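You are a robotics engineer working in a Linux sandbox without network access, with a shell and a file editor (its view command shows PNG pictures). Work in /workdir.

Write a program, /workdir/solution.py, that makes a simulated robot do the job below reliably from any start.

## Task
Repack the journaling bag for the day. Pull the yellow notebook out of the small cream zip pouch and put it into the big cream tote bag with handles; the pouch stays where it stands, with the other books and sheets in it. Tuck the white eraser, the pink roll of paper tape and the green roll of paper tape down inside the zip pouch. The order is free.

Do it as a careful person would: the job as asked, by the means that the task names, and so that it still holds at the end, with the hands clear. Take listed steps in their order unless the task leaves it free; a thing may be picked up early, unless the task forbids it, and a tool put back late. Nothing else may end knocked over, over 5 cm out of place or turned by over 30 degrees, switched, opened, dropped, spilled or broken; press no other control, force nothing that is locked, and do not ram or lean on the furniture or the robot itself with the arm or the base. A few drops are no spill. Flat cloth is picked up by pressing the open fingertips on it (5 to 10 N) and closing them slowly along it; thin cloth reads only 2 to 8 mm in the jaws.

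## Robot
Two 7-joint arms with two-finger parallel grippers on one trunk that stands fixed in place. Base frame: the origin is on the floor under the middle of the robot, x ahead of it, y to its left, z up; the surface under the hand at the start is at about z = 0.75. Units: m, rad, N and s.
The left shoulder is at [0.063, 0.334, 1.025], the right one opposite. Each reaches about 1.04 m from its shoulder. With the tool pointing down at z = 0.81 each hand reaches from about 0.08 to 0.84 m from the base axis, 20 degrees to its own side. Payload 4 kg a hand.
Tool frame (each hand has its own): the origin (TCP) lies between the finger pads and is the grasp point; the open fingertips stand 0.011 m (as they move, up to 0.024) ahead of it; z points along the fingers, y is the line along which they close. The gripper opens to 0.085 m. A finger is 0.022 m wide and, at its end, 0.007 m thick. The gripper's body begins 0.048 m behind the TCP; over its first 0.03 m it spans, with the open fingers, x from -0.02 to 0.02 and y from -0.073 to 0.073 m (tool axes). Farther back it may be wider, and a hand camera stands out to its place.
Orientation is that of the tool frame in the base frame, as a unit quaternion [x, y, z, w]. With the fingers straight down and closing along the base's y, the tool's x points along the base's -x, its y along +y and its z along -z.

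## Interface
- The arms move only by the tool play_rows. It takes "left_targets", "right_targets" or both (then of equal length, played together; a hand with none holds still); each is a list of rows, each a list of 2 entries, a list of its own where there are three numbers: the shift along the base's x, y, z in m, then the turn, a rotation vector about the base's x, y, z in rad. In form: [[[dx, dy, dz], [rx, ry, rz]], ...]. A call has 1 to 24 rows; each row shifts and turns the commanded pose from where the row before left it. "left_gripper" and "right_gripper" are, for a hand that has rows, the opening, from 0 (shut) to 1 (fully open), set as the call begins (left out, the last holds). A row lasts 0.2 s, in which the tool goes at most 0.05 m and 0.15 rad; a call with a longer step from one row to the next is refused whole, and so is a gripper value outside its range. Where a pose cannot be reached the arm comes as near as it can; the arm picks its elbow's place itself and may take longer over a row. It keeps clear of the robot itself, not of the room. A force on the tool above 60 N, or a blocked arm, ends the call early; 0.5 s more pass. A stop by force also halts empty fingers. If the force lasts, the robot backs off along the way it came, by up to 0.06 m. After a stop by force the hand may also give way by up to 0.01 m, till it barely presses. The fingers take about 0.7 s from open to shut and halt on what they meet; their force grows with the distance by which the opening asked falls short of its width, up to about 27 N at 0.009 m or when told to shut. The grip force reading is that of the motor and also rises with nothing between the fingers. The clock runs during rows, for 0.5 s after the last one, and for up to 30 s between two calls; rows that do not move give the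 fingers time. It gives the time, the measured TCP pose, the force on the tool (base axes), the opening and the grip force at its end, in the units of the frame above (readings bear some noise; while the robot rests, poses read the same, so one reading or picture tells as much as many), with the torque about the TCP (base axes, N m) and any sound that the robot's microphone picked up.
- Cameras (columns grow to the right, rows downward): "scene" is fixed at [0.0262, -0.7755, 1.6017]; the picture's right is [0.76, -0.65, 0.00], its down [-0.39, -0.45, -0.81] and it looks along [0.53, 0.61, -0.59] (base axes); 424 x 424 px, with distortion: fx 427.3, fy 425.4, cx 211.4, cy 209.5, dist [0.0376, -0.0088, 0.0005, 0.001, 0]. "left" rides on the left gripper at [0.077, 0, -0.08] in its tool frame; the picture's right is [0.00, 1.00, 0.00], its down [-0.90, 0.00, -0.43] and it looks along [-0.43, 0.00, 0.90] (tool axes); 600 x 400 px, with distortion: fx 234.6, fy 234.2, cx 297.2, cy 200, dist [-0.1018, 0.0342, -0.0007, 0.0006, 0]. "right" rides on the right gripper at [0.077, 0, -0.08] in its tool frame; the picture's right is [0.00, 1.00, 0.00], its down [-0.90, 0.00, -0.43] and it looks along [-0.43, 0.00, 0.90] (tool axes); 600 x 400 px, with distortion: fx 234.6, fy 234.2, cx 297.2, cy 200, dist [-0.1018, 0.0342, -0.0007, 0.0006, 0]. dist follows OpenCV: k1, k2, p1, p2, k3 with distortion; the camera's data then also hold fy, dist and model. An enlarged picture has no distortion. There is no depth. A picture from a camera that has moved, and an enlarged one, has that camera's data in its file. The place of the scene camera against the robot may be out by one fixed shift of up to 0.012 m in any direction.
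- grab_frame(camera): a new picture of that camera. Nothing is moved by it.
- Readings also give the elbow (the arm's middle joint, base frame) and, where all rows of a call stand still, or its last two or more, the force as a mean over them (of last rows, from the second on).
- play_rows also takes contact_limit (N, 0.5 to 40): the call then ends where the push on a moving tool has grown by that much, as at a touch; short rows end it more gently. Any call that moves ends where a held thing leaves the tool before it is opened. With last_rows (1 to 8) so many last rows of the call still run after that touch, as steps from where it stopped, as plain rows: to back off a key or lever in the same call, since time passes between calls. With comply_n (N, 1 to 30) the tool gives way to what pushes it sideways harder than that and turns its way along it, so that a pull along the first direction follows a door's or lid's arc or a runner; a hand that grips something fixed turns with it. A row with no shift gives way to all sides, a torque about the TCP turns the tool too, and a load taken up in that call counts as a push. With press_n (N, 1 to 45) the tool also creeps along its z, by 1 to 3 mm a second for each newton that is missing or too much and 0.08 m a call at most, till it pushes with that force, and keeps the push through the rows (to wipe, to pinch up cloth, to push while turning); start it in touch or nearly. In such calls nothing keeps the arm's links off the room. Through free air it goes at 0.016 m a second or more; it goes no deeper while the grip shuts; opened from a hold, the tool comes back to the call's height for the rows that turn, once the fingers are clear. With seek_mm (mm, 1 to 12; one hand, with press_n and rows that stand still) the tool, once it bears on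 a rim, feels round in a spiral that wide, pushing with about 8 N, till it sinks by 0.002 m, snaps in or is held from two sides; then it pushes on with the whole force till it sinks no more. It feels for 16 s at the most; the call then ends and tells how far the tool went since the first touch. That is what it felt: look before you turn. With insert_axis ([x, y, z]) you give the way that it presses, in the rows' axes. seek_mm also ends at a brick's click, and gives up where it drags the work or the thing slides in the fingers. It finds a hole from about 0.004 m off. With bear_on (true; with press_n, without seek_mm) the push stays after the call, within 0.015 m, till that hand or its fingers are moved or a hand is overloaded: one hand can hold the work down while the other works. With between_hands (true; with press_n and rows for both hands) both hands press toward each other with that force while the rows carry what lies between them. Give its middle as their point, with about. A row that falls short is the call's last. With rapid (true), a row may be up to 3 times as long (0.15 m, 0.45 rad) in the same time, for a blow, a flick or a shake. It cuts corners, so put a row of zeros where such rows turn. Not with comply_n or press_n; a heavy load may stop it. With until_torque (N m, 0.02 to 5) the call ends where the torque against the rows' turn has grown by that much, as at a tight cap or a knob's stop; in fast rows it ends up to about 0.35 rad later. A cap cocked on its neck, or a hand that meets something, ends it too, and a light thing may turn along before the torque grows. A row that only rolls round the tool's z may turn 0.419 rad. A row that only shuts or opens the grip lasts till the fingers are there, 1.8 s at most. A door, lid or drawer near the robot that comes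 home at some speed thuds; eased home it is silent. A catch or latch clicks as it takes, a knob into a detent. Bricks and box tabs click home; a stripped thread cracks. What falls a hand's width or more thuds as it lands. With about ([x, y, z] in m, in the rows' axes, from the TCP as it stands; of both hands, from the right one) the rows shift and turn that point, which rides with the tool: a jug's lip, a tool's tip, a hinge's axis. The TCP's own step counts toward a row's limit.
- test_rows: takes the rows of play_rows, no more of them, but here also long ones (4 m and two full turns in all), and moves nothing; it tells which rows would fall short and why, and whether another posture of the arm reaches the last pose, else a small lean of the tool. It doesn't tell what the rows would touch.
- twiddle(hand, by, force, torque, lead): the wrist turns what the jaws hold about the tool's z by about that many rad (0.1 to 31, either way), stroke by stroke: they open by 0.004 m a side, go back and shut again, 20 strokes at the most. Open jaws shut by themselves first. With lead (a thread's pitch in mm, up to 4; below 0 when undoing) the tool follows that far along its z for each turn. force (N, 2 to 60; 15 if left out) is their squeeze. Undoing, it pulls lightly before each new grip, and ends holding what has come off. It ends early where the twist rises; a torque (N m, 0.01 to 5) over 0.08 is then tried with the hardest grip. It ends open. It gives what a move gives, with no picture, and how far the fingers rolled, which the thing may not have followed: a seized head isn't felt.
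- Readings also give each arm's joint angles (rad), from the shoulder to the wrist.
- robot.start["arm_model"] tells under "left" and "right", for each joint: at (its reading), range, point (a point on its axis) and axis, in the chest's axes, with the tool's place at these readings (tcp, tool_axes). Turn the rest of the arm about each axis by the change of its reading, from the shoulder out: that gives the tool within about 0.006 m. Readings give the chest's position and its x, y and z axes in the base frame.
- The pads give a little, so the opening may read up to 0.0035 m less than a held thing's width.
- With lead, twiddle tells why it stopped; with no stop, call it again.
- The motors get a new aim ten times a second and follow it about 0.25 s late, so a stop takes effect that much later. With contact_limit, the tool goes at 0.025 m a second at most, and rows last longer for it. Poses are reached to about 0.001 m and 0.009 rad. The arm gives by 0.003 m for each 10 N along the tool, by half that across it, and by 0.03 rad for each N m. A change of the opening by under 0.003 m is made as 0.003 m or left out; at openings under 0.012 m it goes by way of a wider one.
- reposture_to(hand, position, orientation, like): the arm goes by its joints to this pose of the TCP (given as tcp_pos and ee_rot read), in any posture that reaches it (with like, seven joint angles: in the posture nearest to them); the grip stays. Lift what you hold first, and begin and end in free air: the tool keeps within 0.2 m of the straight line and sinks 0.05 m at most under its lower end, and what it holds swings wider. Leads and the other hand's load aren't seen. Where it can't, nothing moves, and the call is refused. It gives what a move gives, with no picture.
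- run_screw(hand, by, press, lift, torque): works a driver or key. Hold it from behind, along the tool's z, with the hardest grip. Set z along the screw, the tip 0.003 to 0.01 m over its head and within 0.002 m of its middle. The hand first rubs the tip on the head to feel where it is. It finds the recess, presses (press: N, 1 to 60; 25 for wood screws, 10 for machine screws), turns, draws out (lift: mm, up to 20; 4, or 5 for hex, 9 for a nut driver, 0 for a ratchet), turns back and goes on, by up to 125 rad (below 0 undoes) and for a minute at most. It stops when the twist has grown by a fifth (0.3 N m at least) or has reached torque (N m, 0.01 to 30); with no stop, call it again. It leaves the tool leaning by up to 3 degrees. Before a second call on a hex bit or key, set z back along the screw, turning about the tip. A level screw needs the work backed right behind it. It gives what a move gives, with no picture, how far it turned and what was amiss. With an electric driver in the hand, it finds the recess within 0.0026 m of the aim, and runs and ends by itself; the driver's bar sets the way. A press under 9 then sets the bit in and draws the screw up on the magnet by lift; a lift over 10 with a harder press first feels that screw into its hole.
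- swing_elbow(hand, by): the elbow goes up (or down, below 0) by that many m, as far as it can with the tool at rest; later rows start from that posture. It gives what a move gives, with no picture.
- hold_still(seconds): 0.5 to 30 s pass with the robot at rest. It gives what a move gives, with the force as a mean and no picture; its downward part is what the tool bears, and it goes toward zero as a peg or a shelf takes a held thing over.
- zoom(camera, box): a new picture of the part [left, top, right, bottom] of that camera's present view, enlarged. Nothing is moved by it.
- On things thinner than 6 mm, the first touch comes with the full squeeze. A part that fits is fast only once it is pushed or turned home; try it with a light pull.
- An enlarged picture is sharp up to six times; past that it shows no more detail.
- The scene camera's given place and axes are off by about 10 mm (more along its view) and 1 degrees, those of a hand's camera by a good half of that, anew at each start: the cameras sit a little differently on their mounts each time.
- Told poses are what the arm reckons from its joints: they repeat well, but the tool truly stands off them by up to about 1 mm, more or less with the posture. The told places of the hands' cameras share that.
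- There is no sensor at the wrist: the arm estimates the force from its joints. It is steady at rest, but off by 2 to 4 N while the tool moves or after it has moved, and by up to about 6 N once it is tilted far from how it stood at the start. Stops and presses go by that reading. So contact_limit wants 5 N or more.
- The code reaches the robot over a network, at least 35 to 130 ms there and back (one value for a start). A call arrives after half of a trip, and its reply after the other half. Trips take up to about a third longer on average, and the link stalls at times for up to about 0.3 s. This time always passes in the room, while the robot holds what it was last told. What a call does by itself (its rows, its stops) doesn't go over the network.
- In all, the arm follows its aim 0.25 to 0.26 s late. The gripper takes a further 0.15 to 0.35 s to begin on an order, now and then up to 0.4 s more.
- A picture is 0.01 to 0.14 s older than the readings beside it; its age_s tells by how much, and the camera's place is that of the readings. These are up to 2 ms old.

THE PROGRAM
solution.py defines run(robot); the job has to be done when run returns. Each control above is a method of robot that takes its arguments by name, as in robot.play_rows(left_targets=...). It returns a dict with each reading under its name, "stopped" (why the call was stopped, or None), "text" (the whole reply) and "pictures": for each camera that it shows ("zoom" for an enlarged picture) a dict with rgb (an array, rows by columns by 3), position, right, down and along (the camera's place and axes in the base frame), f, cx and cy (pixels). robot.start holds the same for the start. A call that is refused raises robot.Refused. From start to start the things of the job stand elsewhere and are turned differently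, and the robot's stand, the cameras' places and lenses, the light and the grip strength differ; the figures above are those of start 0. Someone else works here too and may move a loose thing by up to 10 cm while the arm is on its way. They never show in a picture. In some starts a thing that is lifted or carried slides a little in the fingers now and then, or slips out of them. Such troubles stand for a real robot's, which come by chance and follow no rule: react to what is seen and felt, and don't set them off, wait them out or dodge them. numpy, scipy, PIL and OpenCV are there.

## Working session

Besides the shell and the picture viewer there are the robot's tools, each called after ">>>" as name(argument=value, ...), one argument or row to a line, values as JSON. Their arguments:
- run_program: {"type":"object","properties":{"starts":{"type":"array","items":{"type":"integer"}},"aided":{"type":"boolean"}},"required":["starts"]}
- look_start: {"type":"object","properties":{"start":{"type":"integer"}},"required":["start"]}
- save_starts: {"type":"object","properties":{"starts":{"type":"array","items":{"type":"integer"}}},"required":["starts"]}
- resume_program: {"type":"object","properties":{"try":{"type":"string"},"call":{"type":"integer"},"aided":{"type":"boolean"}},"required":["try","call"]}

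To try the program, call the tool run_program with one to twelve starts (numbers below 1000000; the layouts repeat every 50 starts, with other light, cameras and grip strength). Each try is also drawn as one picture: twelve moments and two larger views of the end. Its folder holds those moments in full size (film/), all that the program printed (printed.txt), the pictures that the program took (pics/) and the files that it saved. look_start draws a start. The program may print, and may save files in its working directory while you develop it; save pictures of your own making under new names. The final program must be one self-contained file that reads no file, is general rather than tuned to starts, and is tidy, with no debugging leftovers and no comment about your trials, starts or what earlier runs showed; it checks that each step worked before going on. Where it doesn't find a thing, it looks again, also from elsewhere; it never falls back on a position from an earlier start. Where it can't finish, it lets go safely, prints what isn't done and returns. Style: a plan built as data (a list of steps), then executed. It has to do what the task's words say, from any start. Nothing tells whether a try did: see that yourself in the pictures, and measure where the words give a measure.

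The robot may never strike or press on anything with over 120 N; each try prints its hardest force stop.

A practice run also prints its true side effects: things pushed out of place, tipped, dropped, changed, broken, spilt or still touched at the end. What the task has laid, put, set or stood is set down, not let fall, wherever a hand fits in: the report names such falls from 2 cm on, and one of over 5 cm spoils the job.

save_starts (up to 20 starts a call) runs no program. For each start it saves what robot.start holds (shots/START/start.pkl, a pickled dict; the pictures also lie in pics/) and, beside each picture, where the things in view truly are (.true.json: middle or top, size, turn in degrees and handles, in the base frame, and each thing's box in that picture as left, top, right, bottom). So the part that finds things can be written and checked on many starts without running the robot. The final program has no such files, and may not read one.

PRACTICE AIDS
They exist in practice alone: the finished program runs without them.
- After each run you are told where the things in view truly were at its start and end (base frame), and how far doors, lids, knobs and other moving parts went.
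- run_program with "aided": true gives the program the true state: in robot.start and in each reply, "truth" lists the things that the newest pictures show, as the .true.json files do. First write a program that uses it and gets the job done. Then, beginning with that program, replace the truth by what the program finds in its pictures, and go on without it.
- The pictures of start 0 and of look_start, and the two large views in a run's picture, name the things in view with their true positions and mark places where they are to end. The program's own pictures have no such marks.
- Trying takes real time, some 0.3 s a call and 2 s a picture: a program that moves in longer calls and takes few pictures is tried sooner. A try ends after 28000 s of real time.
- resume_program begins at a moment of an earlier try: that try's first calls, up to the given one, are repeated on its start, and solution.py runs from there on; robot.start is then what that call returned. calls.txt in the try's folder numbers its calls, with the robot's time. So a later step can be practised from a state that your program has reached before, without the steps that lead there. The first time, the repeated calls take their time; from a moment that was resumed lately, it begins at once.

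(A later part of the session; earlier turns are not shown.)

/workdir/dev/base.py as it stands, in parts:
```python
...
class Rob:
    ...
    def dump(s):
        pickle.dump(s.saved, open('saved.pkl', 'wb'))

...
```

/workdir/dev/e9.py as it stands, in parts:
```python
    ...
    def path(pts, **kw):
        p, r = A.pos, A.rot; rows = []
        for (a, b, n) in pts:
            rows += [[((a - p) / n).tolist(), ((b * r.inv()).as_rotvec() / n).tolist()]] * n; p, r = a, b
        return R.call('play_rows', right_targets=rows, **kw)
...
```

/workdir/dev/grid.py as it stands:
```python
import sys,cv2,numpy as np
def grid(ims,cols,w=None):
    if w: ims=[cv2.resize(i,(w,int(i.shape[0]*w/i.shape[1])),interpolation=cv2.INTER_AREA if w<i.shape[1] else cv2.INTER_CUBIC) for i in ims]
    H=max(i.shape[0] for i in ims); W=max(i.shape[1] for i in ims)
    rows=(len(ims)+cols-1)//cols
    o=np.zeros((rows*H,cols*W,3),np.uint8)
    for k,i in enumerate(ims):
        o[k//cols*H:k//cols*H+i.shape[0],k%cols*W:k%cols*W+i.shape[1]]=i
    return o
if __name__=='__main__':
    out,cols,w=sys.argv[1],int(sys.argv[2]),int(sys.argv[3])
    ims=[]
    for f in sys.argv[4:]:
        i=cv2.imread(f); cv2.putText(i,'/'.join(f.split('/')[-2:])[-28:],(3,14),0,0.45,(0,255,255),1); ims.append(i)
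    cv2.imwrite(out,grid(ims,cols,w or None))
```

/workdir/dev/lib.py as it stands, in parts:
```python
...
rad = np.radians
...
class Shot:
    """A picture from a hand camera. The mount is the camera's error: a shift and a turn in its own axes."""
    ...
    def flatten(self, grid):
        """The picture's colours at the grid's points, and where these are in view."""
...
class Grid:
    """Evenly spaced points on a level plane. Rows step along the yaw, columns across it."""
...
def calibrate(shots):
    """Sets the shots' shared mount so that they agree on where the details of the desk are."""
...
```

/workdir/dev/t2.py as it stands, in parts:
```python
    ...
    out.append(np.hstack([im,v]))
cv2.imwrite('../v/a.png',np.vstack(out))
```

>>> run_program(
  starts=[101,102,107,108,109,113,115,131,133,134,143,147],
  aided=true,
)

```text
start 101: the program ran to its end; ended at 57 s after 38 calls; force stops 0; side effects: none; picture: runs/019_start101/film.png
truly, at the start (base frame, m): yellow notebook middle [0.727, -0.006, 0.808], turned 82.0 degrees; canvas tote bag middle [1.018, 0.174, 0.834]; eraser middle [0.506, -0.125, 0.756], turned -146.0 degrees; canvas zip pouch middle [0.721, -0.005, 0.808]; washi tape roll middle [0.61, 0.179, 0.757], turned -88.0 degrees; washi tape roll middle [0.555, 0.297, 0.757], turned -151.0 degrees
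truly, at the end (base frame, m): yellow notebook middle [0.727, -0.006, 0.808], turned 82.0 degrees; canvas tote bag middle [1.018, 0.174, 0.834]; eraser middle [0.506, -0.125, 0.756], turned -146.0 degrees; canvas zip pouch middle [0.721, -0.005, 0.808]; washi tape roll middle [0.61, 0.179, 0.757], turned -88.0 degrees; washi tape roll middle [0.555, 0.297, 0.757], turned -151.0 degrees; sticker sheet middle [0.713, -0.029, 0.807], its own corners [[0.655, -0.023, 0.751], [0.77, -0.039, 0.751], [0.77, -0.035, 0.862], [0.656, -0.02, 0.862]], 10% lying open; sticker sheet middle [0.713, -0.028, 0.805], its own corners [[0.652, -0.021, 0.751], [0.773, -0.037, 0.751], [0.774, -0.035, 0.859], [0.653, -0.019, 0.859]], 10% lying open; kraft card middle [0.716, -0.032, 0.807], its own corners [[0.671, -0.027, 0.751], [0.761, -0.039, 0.751], [0.761, -0.035, 0.863], [0.672, -0.023, 0.863]], 11% lying open; grey notebook middle [0.72, -0.02, 0.802], turned 83.0 degrees; grey notebook cover middle [0.721, -0.012, 0.803], turned to -0.0 degrees (shut 0.0, open 180.0); pen middle [0.61, -0.271, 0.76], turned -142.0 degrees; pink sticker book cover middle [0.644, -0.234, 0.755], turned to -0.0 degrees (shut 0.0, open 180.0); pink sticker book middle [0.643, -0.233, 0.752], turned -45.0 degrees; yellow notebook cover middle [0.728, 0.001, 0.807], turned to 0.0 degrees (shut 0.0, open 180.0); white memo book middle [0.729, 0.01, 0.803], turned -89.0 degrees
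truly, parts that move: zip pull turns from 0 (shut) to 25 (open) degrees: -5.7 at the start, -5.7 to -5.7 on the way, -5.7 at the end; white memo book cover turns from 0 (shut) to 180 (open) degrees: -0 at the start, -0 to -0 on the way, -0 at the end; pink sticker book cover turns from 0 (shut) to 180 (open) degrees: -0 at the start, -0 to -0 on the way, -0 at the end; key ring turns from 0 (shut) to 120 (open) degrees: -2.6 at the start, -2.6 to -2.6 on the way, -2.6 at the end; lobster clasp turns from 0 (shut) to 110 (open) degrees: -1.8 at the start, -1.8 to -1.8 on the way, -1.8 at the end; flowered planner strap turns from 0 (shut) to 90 (open) degrees: -0 at the start, -0 to -0 on the way, -0 at the end; flowered planner cover turns from 0 (shut) to 180 (open) degrees: 0 at the start, 0 to 0 on the way, 0 at the end; black journal cover turns from 0 (shut) to 180 (open) degrees: 1 at the start, 1 to 1 on the way, 1 at the end

start 102: the program ran to its end; ended at 51 s after 35 calls; force stops 0; side effects: none; picture: runs/019_start102/film.png
truly, at the start (base frame, m): yellow notebook middle [0.677, -0.256, 0.808], turned 82.0 degrees; canvas tote bag middle [0.968, -0.076, 0.834]; eraser middle [0.233, -0.092, 0.756], turned -147.0 degrees; canvas zip pouch middle [0.671, -0.255, 0.808]; washi tape roll middle [0.791, 0.116, 0.757], turned 16.0 degrees; washi tape roll middle [0.467, 0.17, 0.757], turned 146.0 degrees
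truly, at the end (base frame, m): yellow notebook middle [0.677, -0.256, 0.808], turned 82.0 degrees; canvas tote bag middle [0.968, -0.076, 0.834]; eraser middle [0.233, -0.092, 0.756], turned -147.0 degrees; canvas zip pouch middle [0.671, -0.255, 0.808]; washi tape roll middle [0.791, 0.116, 0.757], turned 16.0 degrees; washi tape roll middle [0.467, 0.17, 0.757], turned 146.0 degrees
truly, parts that move: yellow notebook cover turns from 0 (shut) to 180 (open) degrees: 0 at the start, 0 to 0 on the way, 0 at the end; zip pull turns from 0 (shut) to 25 (open) degrees: -5.7 at the start, -5.7 to -5.7 on the way, -5.7 at the end; white memo book cover turns from 0 (shut) to 180 (open) degrees: -0 at the start, -0 to -0 on the way, -0 at the end; grey notebook cover turns from 0 (shut) to 180 (open) degrees: -0 at the start, -0 to -0 on the way, -0 at the end; key ring turns from 0 (shut) to 120 (open) degrees: -2.6 at the start, -2.6 to -2.6 on the way, -2.6 at the end; lobster clasp turns from 0 (shut) to 110 (open) degrees: -1.8 at the start, -1.8 to -1.8 on the way, -1.8 at the end; flowered planner strap turns from 0 (shut) to 90 (open) degrees: -0 at the start, -0 to -0 on the way, -0 at the end; flowered planner cover turns from 0 (shut) to 180 (open) degrees: 0 at the start, 0 to 0 on the way, 0 at the end

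start 107: the program ran to its end; ended at 56 s after 38 calls; force stops 0; side effects: none; picture: runs/019_start107/film.png
truly, at the start (base frame, m): yellow notebook middle [0.677, -0.156, 0.808], turned 82.0 degrees; canvas tote bag middle [0.968, 0.024, 0.834]; eraser middle [0.22, -0.147, 0.756], turned 96.0 degrees; canvas zip pouch middle [0.671, -0.155, 0.808]; washi tape roll middle [0.323, 0.098, 0.757], turned -54.0 degrees; washi tape roll middle [0.517, 0.294, 0.757], turned -38.0 degrees
truly, at the end (base frame, m): yellow notebook middle [0.677, -0.156, 0.808], turned 82.0 degrees; canvas tote bag middle [0.968, 0.024, 0.834]; eraser middle [0.22, -0.147, 0.756], turned 96.0 degrees; canvas zip pouch middle [0.671, -0.155, 0.808]; washi tape roll middle [0.323, 0.098, 0.757], turned -54.0 degrees; washi tape roll middle [0.517, 0.294, 0.757], turned -38.0 degrees
truly, parts that move: pink sticker book cover turns from 0 (shut) to 180 (open) degrees: -0 at the start, -0 to -0 on the way, -0 at the end; zip pull turns from 0 (shut) to 25 (open) degrees: -5.7 at the start, -5.7 to -5.7 on the way, -5.7 at the end; key ring turns from 0 (shut) to 120 (open) degrees: -2.6 at the start, -2.6 to -2.6 on the way, -2.6 at the end; lobster clasp turns from 0 (shut) to 110 (open) degrees: -1.8 at the start, -1.8 to -1.8 on the way, -1.8 at the end; grey notebook cover turns from 0 (shut) to 180 (open) degrees: -0 at the start, -0 to -0 on the way, -0 at the end; yellow notebook cover turns from 0 (shut) to 180 (open) degrees: 0 at the start, 0 to 0 on the way, 0 at the end; flowered planner strap turns from 0 (shut) to 90 (open) degrees: -0 at the start, -0 to -0 on the way, -0 at the end; flowered planner cover turns from 0 (shut) to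 180 (open) degrees: 0 at the start, 0 to 0 on the way, 0 at the end

start 108: the program ran to its end; ended at 56 s after 38 calls; force stops 0; side effects: none; picture: runs/019_start108/film.png
truly, at the start (base frame, m): yellow notebook middle [0.677, -0.056, 0.808], turned 82.0 degrees; canvas tote bag middle [0.968, 0.124, 0.834]; eraser middle [0.318, 0.013, 0.756], turned -125.0 degrees; canvas zip pouch middle [0.671, -0.055, 0.808]; washi tape roll middle [0.638, -0.16, 0.757], turned 9.0 degrees; washi tape roll middle [0.767, 0.33, 0.757], turned 15.0 degrees
truly, at the end (base frame, m): yellow notebook middle [0.677, -0.056, 0.808], turned 82.0 degrees; canvas tote bag middle [0.968, 0.124, 0.834]; eraser middle [0.318, 0.013, 0.756], turned -125.0 degrees; canvas zip pouch middle [0.671, -0.055, 0.808]; washi tape roll middle [0.638, -0.16, 0.757], turned 9.0 degrees; washi tape roll middle [0.767, 0.33, 0.757], turned 15.0 degrees; sticker sheet middle [0.663, -0.079, 0.807], its own corners [[0.605, -0.073, 0.751], [0.72, -0.089, 0.751], [0.72, -0.085, 0.862], [0.606, -0.07, 0.862]], 10% lying open; sticker sheet middle [0.663, -0.078, 0.805], its own corners [[0.602, -0.071, 0.751], [0.723, -0.087, 0.751], [0.723, -0.085, 0.859], [0.603, -0.069, 0.859]], 10% lying open; kraft card middle [0.666, -0.082, 0.807], its own corners [[0.621, -0.077, 0.751], [0.711, -0.089, 0.751], [0.711, -0.085, 0.863], [0.622, -0.073, 0.863]], 11% lying open; grey notebook cover middle [0.671, -0.062, 0.803], turned to -0.0 degrees (shut 0.0, open 180.0); white memo book cover middle [0.68, -0.033, 0.804], turned to -0.0 degrees (shut 0.0, open 180.0); yellow notebook cover middle [0.678, -0.049, 0.807], turned to 0.0 degrees (shut 0.0, open 180.0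); grey notebook middle [0.67, -0.07, 0.802], turned 83.0 degrees; white memo book middle [0.679, -0.04, 0.803], turned -89.0 degrees; black sticker album cover middle [0.679, -0.028, 0.8], turned to -0.0 degrees (shut 0.0, open 180.0); black sticker album middle [0.679, -0.031, 0.799], turned -97.0 degrees
truly, parts that move: flowered planner strap turns from 0 (shut) to 90 (open) degrees: -0 at the start, -0 to -0 on the way, -0 at the end; pink sticker book cover turns from 0 (shut) to 180 (open) degrees: -0 at the start, -0 to -0 on the way, -0 at the end; zip pull turns from 0 (shut) to 25 (open) degrees: -5.7 at the start, -5.7 to -5.7 on the way, -5.7 at the end; key ring turns from 0 (shut) to 120 (open) degrees: -2.6 at the start, -2.6 to -2.6 on the way, -2.6 at the end; lobster clasp turns from 0 (shut) to 110 (open) degrees: -1.8 at the start, -1.8 to -1.8 on the way, -1.8 at the end; grey notebook cover turns from 0 (shut) to 180 (open) degrees: -0 at the start, -0 to -0 on the way, -0 at the end; flowered planner cover turns from 0 (shut) to 180 (open) degrees: 0 at the start, 0 to 0 on the way, 0 at the end; black journal cover turns from 0 (shut) to 180 (open) degrees: 1 at the start, 1 to 1 on the way, 1 at the end

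start 109: the program ran to its end; ended at 52 s after 38 calls; force stops 0; side effects: none; picture: runs/019_start109/film.png
truly, at the start (base frame, m): yellow notebook middle [0.677, -0.356, 0.808], turned 82.0 degrees; canvas tote bag middle [0.968, -0.176, 0.834]; eraser middle [0.421, -0.367, 0.756], turned 145.0 degrees; canvas zip pouch middle [0.671, -0.355, 0.808]; washi tape roll middle [0.69, -0.156, 0.757], turned -78.0 degrees; washi tape roll middle [0.724, -0.241, 0.757], turned -18.0 degrees; sticker sheet middle [0.663, -0.379, 0.807], its own corners [[0.605, -0.373, 0.751], [0.72, -0.389, 0.751], [0.72, -0.385, 0.862], [0.605, -0.37, 0.862]], 10% lying open; sticker sheet middle [0.663, -0.378, 0.805], its own corners [[0.602, -0.371, 0.751], [0.723, -0.387, 0.751], [0.723, -0.385, 0.859], [0.602, -0.369, 0.859]], 10% lying open; kraft card middle [0.666, -0.382, 0.807], its own corners [[0.621, -0.377, 0.751], [0.711, -0.389, 0.751], [0.711, -0.385, 0.863], [0.622, -0.373, 0.863]], 11% lying open; grey notebook middle [0.67, -0.37, 0.802], turned 83.0 degrees; grey notebook cover middle [0.671, -0.362, 0.803], turned to -0.0 degrees (shut 0.0, open 180.0); yellow notebook cover middle [0.678, -0.349, 0.807], turned to 0.0 degrees (shut 0.0, open 180.0); white memo book middle [0.679, -0.34, 0.803], turned -89.0 degrees; white memo book cover middle [0.679, -0.333, 0.804], turned to -0.0 degrees (shut 0.0, open 180.0)
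truly, at the end (base frame, m): yellow notebook middle [0.677, -0.356, 0.808], turned 82.0 degrees; canvas tote bag middle [0.968, -0.176, 0.834]; eraser middle [0.421, -0.367, 0.756], turned 145.0 degrees; canvas zip pouch middle [0.671, -0.355, 0.808]; washi tape roll middle [0.69, -0.156, 0.757], turned -78.0 degrees; washi tape roll middle [0.724, -0.241, 0.757], turned -18.0 degrees; sticker sheet middle [0.663, -0.379, 0.807], its own corners [[0.605, -0.373, 0.751], [0.72, -0.389, 0.751], [0.72, -0.385, 0.862], [0.605, -0.37, 0.862]], 10% lying open; sticker sheet middle [0.663, -0.378, 0.805], its own corners [[0.602, -0.371, 0.751], [0.723, -0.387, 0.751], [0.723, -0.385, 0.859], [0.602, -0.369, 0.859]], 10% lying open; kraft card middle [0.666, -0.382, 0.807], its own corners [[0.621, -0.377, 0.751], [0.711, -0.389, 0.751], [0.711, -0.385, 0.863], [0.622, -0.373, 0.863]], 11% lying open; grey notebook middle [0.67, -0.37, 0.802], turned 83.0 degrees; grey notebook cover middle [0.671, -0.362, 0.803], turned to -0.0 degrees (shut 0.0, open 180.0); yellow notebook cover middle [0.678, -0.349, 0.807], turned to 0.0 degrees (shut 0.0, open 180.0); white memo book middle [0.679, -0.34, 0.803], turned -89.0 degrees; white memo book cover middle [0.679, -0.333, 0.804], turned to -0.0 degrees (shut 0.0, open 180.0); black sticker album middle [0.679, -0.331, 0.799], turned -97.0 degrees; black sticker album cover middle [0.679, -0.328, 0.8], turned to -0.0 degrees (shut 0.0, open 180.0)
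truly, parts that move: grey notebook cover turns from 0 (shut) to 180 (open) degrees: -0 at the start, -0 to -0 on the way, -0 at the end; yellow notebook cover turns from 0 (shut) to 180 (open) degrees: 0 at the start, 0 to 0 on the way, 0 at the end; white memo book cover turns from 0 (shut) to 180 (open) degrees: -0 at the start, -0 to -0 on the way, -0 at the end; black sticker album cover turns from 0 (shut) to 180 (open) degrees: -0 at the start, -0 to -0 on the way, -0 at the end; zip pull turns from 0 (shut) to 25 (open) degrees: -5.7 at the start, -5.7 to -5.7 on the way, -5.7 at the end; key ring turns from 0 (shut) to 120 (open) degrees: -2.6 at the start, -2.6 to -2.6 on the way, -2.6 at the end; lobster clasp turns from 0 (shut) to 110 (open) degrees: -1.8 at the start, -1.8 to -1.8 on the way, -1.8 at the end; flowered planner strap turns from 0 (shut) to 90 (open) degrees: -0 at the start, -0 to -0 on the way, -0 at the end

start 113: the program ran to its end; ended at 54 s after 38 calls; force stops 0; side effects: none; picture: runs/019_start113/film.png
truly, at the start (base frame, m): yellow notebook middle [0.677, 0.144, 0.808], turned 82.0 degrees; canvas tote bag middle [0.968, 0.324, 0.834]; eraser middle [0.312, 0.501, 0.756], turned -89.0 degrees; canvas zip pouch middle [0.671, 0.145, 0.808]; washi tape roll middle [0.511, 0.528, 0.757], turned 157.0 degrees; washi tape roll middle [0.653, 0.53, 0.757], turned 83.0 degrees
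truly, at the end (base frame, m): yellow notebook middle [0.677, 0.144, 0.808], turned 82.0 degrees; canvas tote bag middle [0.968, 0.324, 0.834]; eraser middle [0.312, 0.501, 0.756], turned -89.0 degrees; canvas zip pouch middle [0.671, 0.145, 0.808]; washi tape roll middle [0.511, 0.528, 0.757], turned 157.0 degrees; washi tape roll middle [0.653, 0.53, 0.757], turned 83.0 degrees
truly, parts that move: white memo book cover turns from 0 (shut) to 180 (open) degrees: -0 at the start, -0 to -0 on the way, -0 at the end; yellow notebook cover turns from 0 (shut) to 180 (open) degrees: 0 at the start, 0 to 0 on the way, 0 at the end; zip pull turns from 0 (shut) to 25 (open) degrees: -5.7 at the start, -5.7 to -5.7 on the way, -5.7 at the end; key ring turns from 0 (shut) to 120 (open) degrees: -2.6 at the start, -2.6 to -2.6 on the way, -2.6 at the end; grey notebook cover turns from 0 (shut) to 180 (open) degrees: -0 at the start, -0 to -0 on the way, -0 at the end; lobster clasp turns from 0 (shut) to 110 (open) degrees: -1.8 at the start, -1.8 to -1.8 on the way, -1.8 at the end; flowered planner strap turns from 0 (shut) to 90 (open) degrees: -0 at the start, -0 to -0 on the way, -0 at the end; flowered planner cover turns from 0 (shut) to 180 (open) degrees: 0 at the start, 0 to 0 on the way, 0 at the end

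start 115: the program ran to its end; ended at 57 s after 38 calls; force stops 0; side effects: none; picture: runs/019_start115/film.png
truly, at the start (base frame, m): yellow notebook middle [0.677, -0.256, 0.808], turned 82.0 degrees; canvas tote bag middle [0.968, -0.076, 0.834]; eraser middle [0.375, -0.373, 0.756], turned -159.0 degrees; canvas zip pouch middle [0.671, -0.255, 0.808]; washi tape roll middle [0.673, -0.109, 0.757], turned 134.0 degrees; washi tape roll middle [0.575, 0.187, 0.757], turned 115.0 degrees; sticker sheet middle [0.663, -0.279, 0.807], its own corners [[0.605, -0.273, 0.751], [0.72, -0.289, 0.751], [0.72, -0.285, 0.862], [0.605, -0.27, 0.862]], 10% lying open; sticker sheet middle [0.663, -0.278, 0.805], its own corners [[0.602, -0.271, 0.751], [0.723, -0.287, 0.751], [0.723, -0.285, 0.859], [0.602, -0.269, 0.859]], 10% lying open; kraft card middle [0.666, -0.282, 0.807], its own corners [[0.621, -0.277, 0.751], [0.711, -0.289, 0.751], [0.711, -0.285, 0.863], [0.622, -0.273, 0.863]], 11% lying open
truly, at the end (base frame, m): yellow notebook middle [0.677, -0.256, 0.808], turned 82.0 degrees; canvas tote bag middle [0.968, -0.076, 0.834]; eraser middle [0.375, -0.373, 0.756], turned -159.0 degrees; canvas zip pouch middle [0.671, -0.255, 0.808]; washi tape roll middle [0.673, -0.109, 0.757], turned 134.0 degrees; washi tape roll middle [0.575, 0.187, 0.757], turned 115.0 degrees; pen middle [0.56, -0.521, 0.76], turned -142.0 degrees; pink sticker book cover middle [0.594, -0.484, 0.755], turned to -0.0 degrees (shut 0.0, open 180.0); pink sticker book middle [0.593, -0.483, 0.752], turned -45.0 degrees; mesh pen pouch middle [0.582, -0.535, 0.765]; brush pen middle [0.587, -0.527, 0.761], turned 43.0 degrees; sticker sheet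 middle [0.663, -0.279, 0.807], its own corners [[0.605, -0.273, 0.751], [0.72, -0.289, 0.751], [0.72, -0.285, 0.862], [0.605, -0.27, 0.862]], 10% lying open; sticker sheet middle [0.663, -0.278, 0.805], its own corners [[0.602, -0.271, 0.751], [0.723, -0.287, 0.751], [0.723, -0.285, 0.859], [0.602, -0.269, 0.859]], 10% lying open; kraft card middle [0.666, -0.282, 0.807], its own corners [[0.621, -0.277, 0.751], [0.711, -0.289, 0.751], [0.711, -0.285, 0.863], [0.622, -0.273, 0.863]], 11% lying open; highlighter middle [0.609, -0.537, 0.765], turned 43.0 degrees; grey notebook middle [0.67, -0.27, 0.802], turned 83.0 degrees
truly, parts that move: grey notebook cover turns from 0 (shut) to 180 (open) degrees: -0 at the start, -0 to -0 on the way, -0 at the end; yellow notebook cover turns from 0 (shut) to 180 (open) degrees: 0 at the start, 0 to 0 on the way, 0 at the end; zip pull turns from 0 (shut) to 25 (open) degrees: -5.7 at the start, -5.7 to -5.7 on the way, -5.7 at the end; white memo book cover turns from 0 (shut) to 180 (open) degrees: -0 at the start, -0 to -0 on the way, -0 at the end; key ring turns from 0 (shut) to 120 (open) degrees: -2.6 at the start, -2.6 to -2.6 on the way, -2.6 at the end; lobster clasp turns from 0 (shut) to 110 (open) degrees: -1.8 at the start, -1.8 to -1.8 on the way, -1.8 at the end; flowered planner strap turns from 0 (shut) to 90 (open) degrees: -0 at the start, -0 to -0 on the way, -0 at the end; flowered planner cover turns from 0 (shut) to 180 (open) degrees: 0 at the start, 0 to 0 on the way, 0 at the end

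start 131: the program ran to its end; ended at 53 s after 38 calls; force stops 0; side effects: none; picture: runs/019_start131/film.png
truly, at the start (base frame, m): yellow notebook middle [0.677, 0.244, 0.808], turned 82.0 degrees; canvas tote bag middle [0.968, 0.424, 0.834]; eraser middle [0.286, 0.154, 0.756], turned 149.0 degrees; canvas zip pouch middle [0.671, 0.245, 0.808]; washi tape roll middle [0.324, 0.5, 0.757], turned -98.0 degrees; washi tape roll middle [0.456, 0.315, 0.757], turned 53.0 degrees; pen middle [0.56, -0.021, 0.76], turned -142.0 degrees; mesh pen pouch middle [0.582, -0.035, 0.765]; brush pen middle [0.587, -0.027, 0.761], turned 43.0 degrees; pink sticker book cover middle [0.594, 0.016, 0.755], turned to -0.0 degrees (shut 0.0, open 180.0); highlighter middle [0.609, -0.037, 0.765], turned 43.0 degrees; pink sticker book middle [0.593, 0.017, 0.752], turned -45.0 degrees; pen middle [0.612, -0.06, 0.761], turned -137.0 degrees; page flag dispenser middle [0.644, -0.033, 0.753], turned -45.0 degrees; sticker sheet middle [0.663, 0.221, 0.807], its own corners [[0.605, 0.227, 0.751], [0.72, 0.211, 0.751], [0.72, 0.215, 0.862], [0.606, 0.231, 0.862]], 10% lying open; kraft card middle [0.666, 0.219, 0.807], its own corners [[0.621, 0.223, 0.751], [0.711, 0.211, 0.751], [0.711, 0.215, 0.863], [0.622, 0.227, 0.863]], 11% lying open
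truly, at the end (base frame, m): yellow notebook middle [0.677, 0.244, 0.808], turned 82.0 degrees; canvas tote bag middle [0.968, 0.424, 0.834]; eraser middle [0.286, 0.154, 0.756], turned 149.0 degrees; canvas zip pouch middle [0.671, 0.245, 0.808]; washi tape roll middle [0.324, 0.5, 0.757], turned -98.0 degrees; washi tape roll middle [0.456, 0.315, 0.757], turned 53.0 degrees; pen middle [0.56, -0.021, 0.76], turned -142.0 degrees
truly, parts that move: pink sticker book cover turns from 0 (shut) to 180 (open) degrees: -0 at the start, -0 to -0 on the way, -0 at the end; white memo book cover turns from 0 (shut) to 180 (open) degrees: -0 at the start, -0 to -0 on the way, -0 at the end; yellow notebook cover turns from 0 (shut) to 180 (open) degrees: 0 at the start, 0 to 0 on the way, 0 at the end; zip pull turns from 0 (shut) to 25 (open) degrees: -5.7 at the start, -5.7 to -5.7 on the way, -5.7 at the end; grey notebook cover turns from 0 (shut) to 180 (open) degrees: -0 at the start, -0 to -0 on the way, -0 at the end; black sticker album cover turns from 0 (shut) to 180 (open) degrees: -0 at the start, -0 to -0 on the way, -0 at the end; key ring turns from 0 (shut) to 120 (open) degrees: -2.6 at the start, -2.6 to -2.6 on the way, -2.6 at the end; lobster clasp turns from 0 (shut) to 110 (open) degrees: -1.8 at the start, -1.8 to -1.8 on the way, -1.8 at the end

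start 133: the program ran to its end; ended at 56 s after 38 calls; force stops 0; side effects: none; picture: runs/019_start133/film.png
truly, at the start (base frame, m): yellow notebook middle [0.677, 0.144, 0.808], turned 82.0 degrees; canvas tote bag middle [0.968, 0.324, 0.834]; eraser middle [0.267, 0.202, 0.756], turned -180.0 degrees; canvas zip pouch middle [0.671, 0.145, 0.808]; washi tape roll middle [0.429, 0.218, 0.757], turned 151.0 degrees; washi tape roll middle [0.53, 0.699, 0.757], turned -37.0 degrees; sticker sheet middle [0.663, 0.121, 0.807], its own corners [[0.605, 0.127, 0.751], [0.72, 0.111, 0.751], [0.72, 0.115, 0.862], [0.606, 0.13, 0.862]], 10% lying open; kraft card middle [0.666, 0.118, 0.807], its own corners [[0.621, 0.123, 0.751], [0.711, 0.111, 0.751], [0.711, 0.115, 0.863], [0.622, 0.127, 0.863]], 11% lying open; sticker sheet middle [0.663, 0.122, 0.805], its own corners [[0.602, 0.129, 0.751], [0.723, 0.113, 0.751], [0.724, 0.115, 0.859], [0.603, 0.131, 0.859]], 10% lying open; zip pull middle [0.759, 0.122, 0.877], turned to -5.7 degrees (shut 0.0, open 25.0); key ring middle [0.757, 0.108, 0.868], turned to -2.6 degrees (shut 0.0, open 120.0); grey notebook middle [0.67, 0.13, 0.802], turned 83.0 degrees; grey notebook cover middle [0.672, 0.138, 0.803], turned to -0.0 degrees (shut 0.0, open 180.0); yellow notebook cover middle [0.678, 0.151, 0.807], turned to 0.0 degrees (shut 0.0, open 180.0); white memo book middle [0.679, 0.16, 0.803], turned -89.0 degrees; lobster clasp middle [0.757, 0.097, 0.847], turned to -1.8 degrees (shut 0.0, open 110.0)
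truly, at the end (base frame, m): yellow notebook middle [0.677, 0.144, 0.808], turned 82.0 degrees; canvas tote bag middle [0.968, 0.324, 0.834]; eraser middle [0.267, 0.202, 0.756], turned -180.0 degrees; canvas zip pouch middle [0.671, 0.145, 0.808]; washi tape roll middle [0.429, 0.218, 0.757], turned 151.0 degrees; washi tape roll middle [0.53, 0.699, 0.757], turned -37.0 degrees
truly, parts that move: zip pull turns from 0 (shut) to 25 (open) degrees: -5.7 at the start, -5.7 to -5.7 on the way, -5.7 at the end; key ring turns from 0 (shut) to 120 (open) degrees: -2.6 at the start, -2.6 to -2.6 on the way, -2.6 at the end; grey notebook cover turns from 0 (shut) to 180 (open) degrees: -0 at the start, -0 to -0 on the way, -0 at the end; yellow notebook cover turns from 0 (shut) to 180 (open) degrees: 0 at the start, 0 to 0 on the way, 0 at the end; lobster clasp turns from 0 (shut) to 110 (open) degrees: -1.8 at the start, -1.8 to -1.8 on the way, -1.8 at the end; white memo book cover turns from 0 (shut) to 180 (open) degrees: -0 at the start, -0 to -0 on the way, -0 at the end; black sticker album cover turns from 0 (shut) to 180 (open) degrees: -0 at the start, -0 to -0 on the way, -0 at the end; flowered planner strap turns from 0 (shut) to 90 (open) degrees: -0 at the start, -0 to -0 on the way, -0 at the end

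start 134: the program ran to its end; ended at 54 s after 38 calls; force stops 0; side effects: none; picture: runs/019_start134/film.png
truly, at the start (base frame, m): yellow notebook middle [0.677, -0.156, 0.808], turned 82.0 degrees; canvas tote bag middle [0.968, 0.024, 0.834]; eraser middle [0.404, -0.15, 0.756], turned -147.0 degrees; canvas zip pouch middle [0.671, -0.155, 0.808]; washi tape roll middle [0.767, 0.028, 0.757], turned 172.0 degrees; washi tape roll middle [0.701, 0.017, 0.757], turned -165.0 degrees
truly, at the end (base frame, m): yellow notebook middle [0.677, -0.156, 0.808], turned 82.0 degrees; canvas tote bag middle [0.968, 0.024, 0.834]; eraser middle [0.404, -0.15, 0.756], turned -147.0 degrees; canvas zip pouch middle [0.671, -0.155, 0.808]; washi tape roll middle [0.767, 0.028, 0.757], turned 172.0 degrees; washi tape roll middle [0.701, 0.017, 0.757], turned -165.0 degrees; sticker sheet middle [0.663, -0.179, 0.807], its own corners [[0.605, -0.173, 0.751], [0.72, -0.189, 0.751], [0.72, -0.185, 0.862], [0.606, -0.17, 0.862]], 10% lying open; sticker sheet middle [0.663, -0.178, 0.805], its own corners [[0.602, -0.171, 0.751], [0.723, -0.187, 0.751], [0.723, -0.185, 0.859], [0.603, -0.169, 0.859]], 10% lying open; kraft card middle [0.666, -0.182, 0.807], its own corners [[0.621, -0.177, 0.751], [0.711, -0.189, 0.751], [0.711, -0.185, 0.863], [0.622, -0.173, 0.863]], 11% lying open; grey notebook middle [0.67, -0.17, 0.802], turned 83.0 degrees; grey notebook cover middle [0.671, -0.162, 0.803], turned to -0.0 degrees (shut 0.0, open 180.0); yellow notebook cover middle [0.678, -0.149, 0.807], turned to 0.0 degrees (shut 0.0, open 180.0); white memo book middle [0.679, -0.14, 0.803], turned -89.0 degrees; white memo book cover middle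 [0.68, -0.133, 0.804], turned to -0.0 degrees (shut 0.0, open 180.0); black sticker album middle [0.679, -0.131, 0.799], turned -97.0 degrees; black sticker album cover middle [0.679, -0.128, 0.8], turned to -0.0 degrees (shut 0.0, open 180.0)
truly, parts that move: pink sticker book cover turns from 0 (shut) to 180 (open) degrees: -0 at the start, -0 to -0 on the way, -0 at the end; zip pull turns from 0 (shut) to 25 (open) degrees: -5.7 at the start, -5.7 to -5.7 on the way, -5.7 at the end; key ring turns from 0 (shut) to 120 (open) degrees: -2.6 at the start, -2.6 to -2.6 on the way, -2.6 at the end; lobster clasp turns from 0 (shut) to 110 (open) degrees: -1.8 at the start, -1.8 to -1.8 on the way, -1.8 at the end; grey notebook cover turns from 0 (shut) to 180 (open) degrees: -0 at the start, -0 to -0 on the way, -0 at the end; yellow notebook cover turns from 0 (shut) to 180 (open) degrees: 0 at the start, 0 to 0 on the way, 0 at the end; flowered planner strap turns from 0 (shut) to 90 (open) degrees: -0 at the start, -0 to -0 on the way, -0 at the end; flowered planner cover turns from 0 (shut) to 180 (open) degrees: 0 at the start, 0 to 0 on the way, 0 at the end

start 143: the program ran to its end; ended at 51 s after 38 calls; force stops 0; side effects: none; picture: runs/019_start143/film.png
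truly, at the start (base frame, m): yellow notebook middle [0.677, 0.244, 0.808], turned 82.0 degrees; canvas tote bag middle [0.968, 0.424, 0.834]; eraser middle [0.629, 0.383, 0.756], turned -6.0 degrees; canvas zip pouch middle [0.671, 0.245, 0.808]; washi tape roll middle [0.629, 0.508, 0.757], turned -26.0 degrees; washi tape roll middle [0.556, 0.35, 0.757], turned -109.0 degrees; pen middle [0.56, -0.021, 0.76], turned -142.0 degrees; mesh pen pouch middle [0.582, -0.035, 0.765]; brush pen middle [0.587, -0.027, 0.761], turned 43.0 degrees; highlighter middle [0.609, -0.037, 0.765], turned 43.0 degrees; pink sticker book cover middle [0.594, 0.016, 0.755], turned to -0.0 degrees (shut 0.0, open 180.0); pink sticker book middle [0.593, 0.017, 0.752], turned -45.0 degrees; pen middle [0.612, -0.06, 0.761], turned -137.0 degrees; page flag dispenser middle [0.644, -0.033, 0.753], turned -45.0 degrees; sticker sheet middle [0.663, 0.221, 0.807], its own corners [[0.605, 0.227, 0.751], [0.72, 0.211, 0.751], [0.72, 0.215, 0.862], [0.606, 0.231, 0.862]], 10% lying open; kraft card middle [0.666, 0.219, 0.807], its own corners [[0.621, 0.223, 0.751], [0.711, 0.211, 0.751], [0.711, 0.215, 0.863], [0.622, 0.227, 0.863]], 11% lying open
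truly, at the end (base frame, m): yellow notebook middle [0.677, 0.244, 0.808], turned 82.0 degrees; canvas tote bag middle [0.968, 0.424, 0.834]; eraser middle [0.629, 0.383, 0.756], turned -6.0 degrees; canvas zip pouch middle [0.671, 0.245, 0.808]; washi tape roll middle [0.629, 0.508, 0.757], turned -26.0 degrees; washi tape roll middle [0.556, 0.35, 0.757], turned -109.0 degrees; white memo book cover middle [0.68, 0.267, 0.804], turned to -0.0 degrees (shut 0.0, open 180.0); black sticker album cover middle [0.679, 0.272, 0.8], turned to -0.0 degrees (shut 0.0, open 180.0); black sticker album middle [0.679, 0.27, 0.799], turned -97.0 degrees; white memo book middle [0.679, 0.261, 0.803], turned -89.0 degrees; yellow notebook cover middle [0.678, 0.251, 0.807], turned to 0.0 degrees (shut 0.0, open 180.0); pouch zip slider middle [0.763, 0.236, 0.875], turned 169.0 degrees; grey notebook cover middle [0.671, 0.238, 0.803], turned to -0.0 degrees (shut 0.0, open 180.0); zip pull middle [0.759, 0.222, 0.877], turned to -5.7 degrees (shut 0.0, open 25.0); sticker sheet middle [0.663, 0.221, 0.807], its own corners [[0.605, 0.227, 0.751], [0.72, 0.211, 0.751], [0.72, 0.215, 0.862], [0.606, 0.231, 0.862]], 10% lying open; grey notebook middle [0.67, 0.23, 0.802], turned 83.0 degrees
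truly, parts that move: pink sticker book cover turns from 0 (shut) to 180 (open) degrees: -0 at the start, -0 to -0 on the way, -0 at the end; white memo book cover turns from 0 (shut) to 180 (open) degrees: -0 at the start, -0 to -0 on the way, -0 at the end; yellow notebook cover turns from 0 (shut) to 180 (open) degrees: 0 at the start, 0 to 0 on the way, 0 at the end; zip pull turns from 0 (shut) to 25 (open) degrees: -5.7 at the start, -5.7 to -5.7 on the way, -5.7 at the end; grey notebook cover turns from 0 (shut) to 180 (open) degrees: -0 at the start, -0 to -0 on the way, -0 at the end; black sticker album cover turns from 0 (shut) to 180 (open) degrees: -0 at the start, -0 to -0 on the way, -0 at the end; key ring turns from 0 (shut) to 120 (open) degrees: -2.6 at the start, -2.6 to -2.6 on the way, -2.6 at the end; lobster clasp turns from 0 (shut) to 110 (open) degrees: -1.8 at the start, -1.8 to -1.8 on the way, -1.8 at the end

start 147: the program ran to its end; ended at 53 s after 35 calls; force stops 0; side effects: none; picture: runs/019_start147/film.png
truly, at the start (base frame, m): yellow notebook middle [0.677, -0.056, 0.808], turned 82.0 degrees; canvas tote bag middle [0.968, 0.124, 0.834]; eraser middle [0.367, 0.179, 0.756], turned -63.0 degrees; canvas zip pouch middle [0.671, -0.055, 0.808]; washi tape roll middle [0.506, 0.064, 0.757], turned -130.0 degrees; washi tape roll middle [0.238, 0.257, 0.757], turned -109.0 degrees
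truly, at the end (base frame, m): yellow notebook middle [0.677, -0.056, 0.808], turned 82.0 degrees; canvas tote bag middle [0.968, 0.124, 0.834]; eraser middle [0.367, 0.179, 0.756], turned -63.0 degrees; canvas zip pouch middle [0.671, -0.055, 0.808]; washi tape roll middle [0.506, 0.064, 0.757], turned -130.0 degrees; washi tape roll middle [0.238, 0.257, 0.757], turned -109.0 degrees
truly, parts that move: flowered planner strap turns from 0 (shut) to 90 (open) degrees: -0 at the start, -0 to -0 on the way, -0 at the end; pink sticker book cover turns from 0 (shut) to 180 (open) degrees: -0 at the start, -0 to -0 on the way, -0 at the end; zip pull turns from 0 (shut) to 25 (open) degrees: -5.7 at the start, -5.7 to -5.7 on the way, -5.7 at the end; key ring turns from 0 (shut) to 120 (open) degrees: -2.6 at the start, -2.6 to -2.6 on the way, -2.6 at the end; lobster clasp turns from 0 (shut) to 110 (open) degrees: -1.8 at the start, -1.8 to -1.8 on the way, -1.8 at the end; grey notebook cover turns from 0 (shut) to 180 (open) degrees: -0 at the start, -0 to -0 on the way, -0 at the end; flowered planner cover turns from 0 (shut) to 180 (open) degrees: 0 at the start, 0 to 0 on the way, 0 at the end; black journal cover turns from 0 (shut) to 180 (open) degrees: 1 at the start, 1 to 1 on the way, 1 at the end
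```

```bash
cd /workdir; cat > dev/data.py <<'EOF'
import sys,pickle,os,glob; sys.path.insert(0,'/workdir/dev')
from lib import *
from grid import grid as G
np.set_printoptions(precision=2,suppress=True,linewidth=160)
def load(r):
    S=pickle.load(open(r+'/saved.pkl','rb'))
    f=r+'/mount.pkl'
    if os.path.exists(f): M=pickle.load(open(f,'rb'))
    else:
        M={}
        for h in ('left','right'):
            M[h]=np.zeros(6); calibrate([Shot(p,M[h]) for p in S if p['hand']==h and p['tag'] in ('start','cal1','cal2','cal3')])
        pickle.dump(M,open(f,'wb'))
    out=[]
    for p in S:
        s=Shot(p,M[p['hand']]); s.tag=p['tag']; s.hand=p['hand']; s.truth=p.get('truth') or []; s.raw=p; s.run=r.split('/')[-1]; out.append(s)
    return out
def true(shots,name):
    for s in shots:
        for t in s.truth:
            if t['name']==name: return t
def bgr(f): return np.ascontiguousarray(np.clip(f,0,255).astype(np.uint8)[::-1,::-1,::-1])
RUNS=sorted(glob.glob('/workdir/runs/01[89]_*'))
EOF
cat > dev/t8.py <<'EOF'
from data import *
ims=[];im2=[]
for r in RUNS:
    S=load(r); p=np.array(true(S,'canvas zip pouch')['centre']); t=np.array(true(S,'canvas tote bag')['centre'])
    s=[s for s in S if s.tag=='pouch'][0]
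    ims.append(s.flatten(Grid([p[0],p[1],0.875],rad(-7.6),0.22,0.1,0.0005))[0])
    s=[s for s in S if s.tag=='tote'][0]
    im2.append(s.flatten(Grid([t[0],t[1],0.886],0,0.16,0.26,0.001))[0])
m=bgr(np.mean(ims,0)*1.3); m=cv2.resize(m,None,fx=2,fy=2)
for k in range(0,m.shape[0],40): cv2.line(m,(0,k),(8,k),(0,255,255)); cv2.putText(m,str(110-k//4),(10,k+4),0,0.35,(0,255,255))
for k in range(0,m.shape[1],40): cv2.line(m,(k,0),(k,m.shape[0]),(0,90,90)); cv2.putText(m,str(50-k//4),(k,22),0,0.35,(0,255,255))
a=G([bgr(i) for i in ims[:12]],6)
cv2.imwrite('../v/a.png',np.hstack([m[:882],a]))
cv2.imwrite('../v/b.png',G([bgr(i) for i in im2],4))
pickle.dump((np.mean(ims,0),np.mean(im2,0)),open('mean.pkl','wb'))
EOF
cd dev; time python3 t8.py
```

```text
real	3m30.801s
user	3m12.621s
sys	0m31.034s
```

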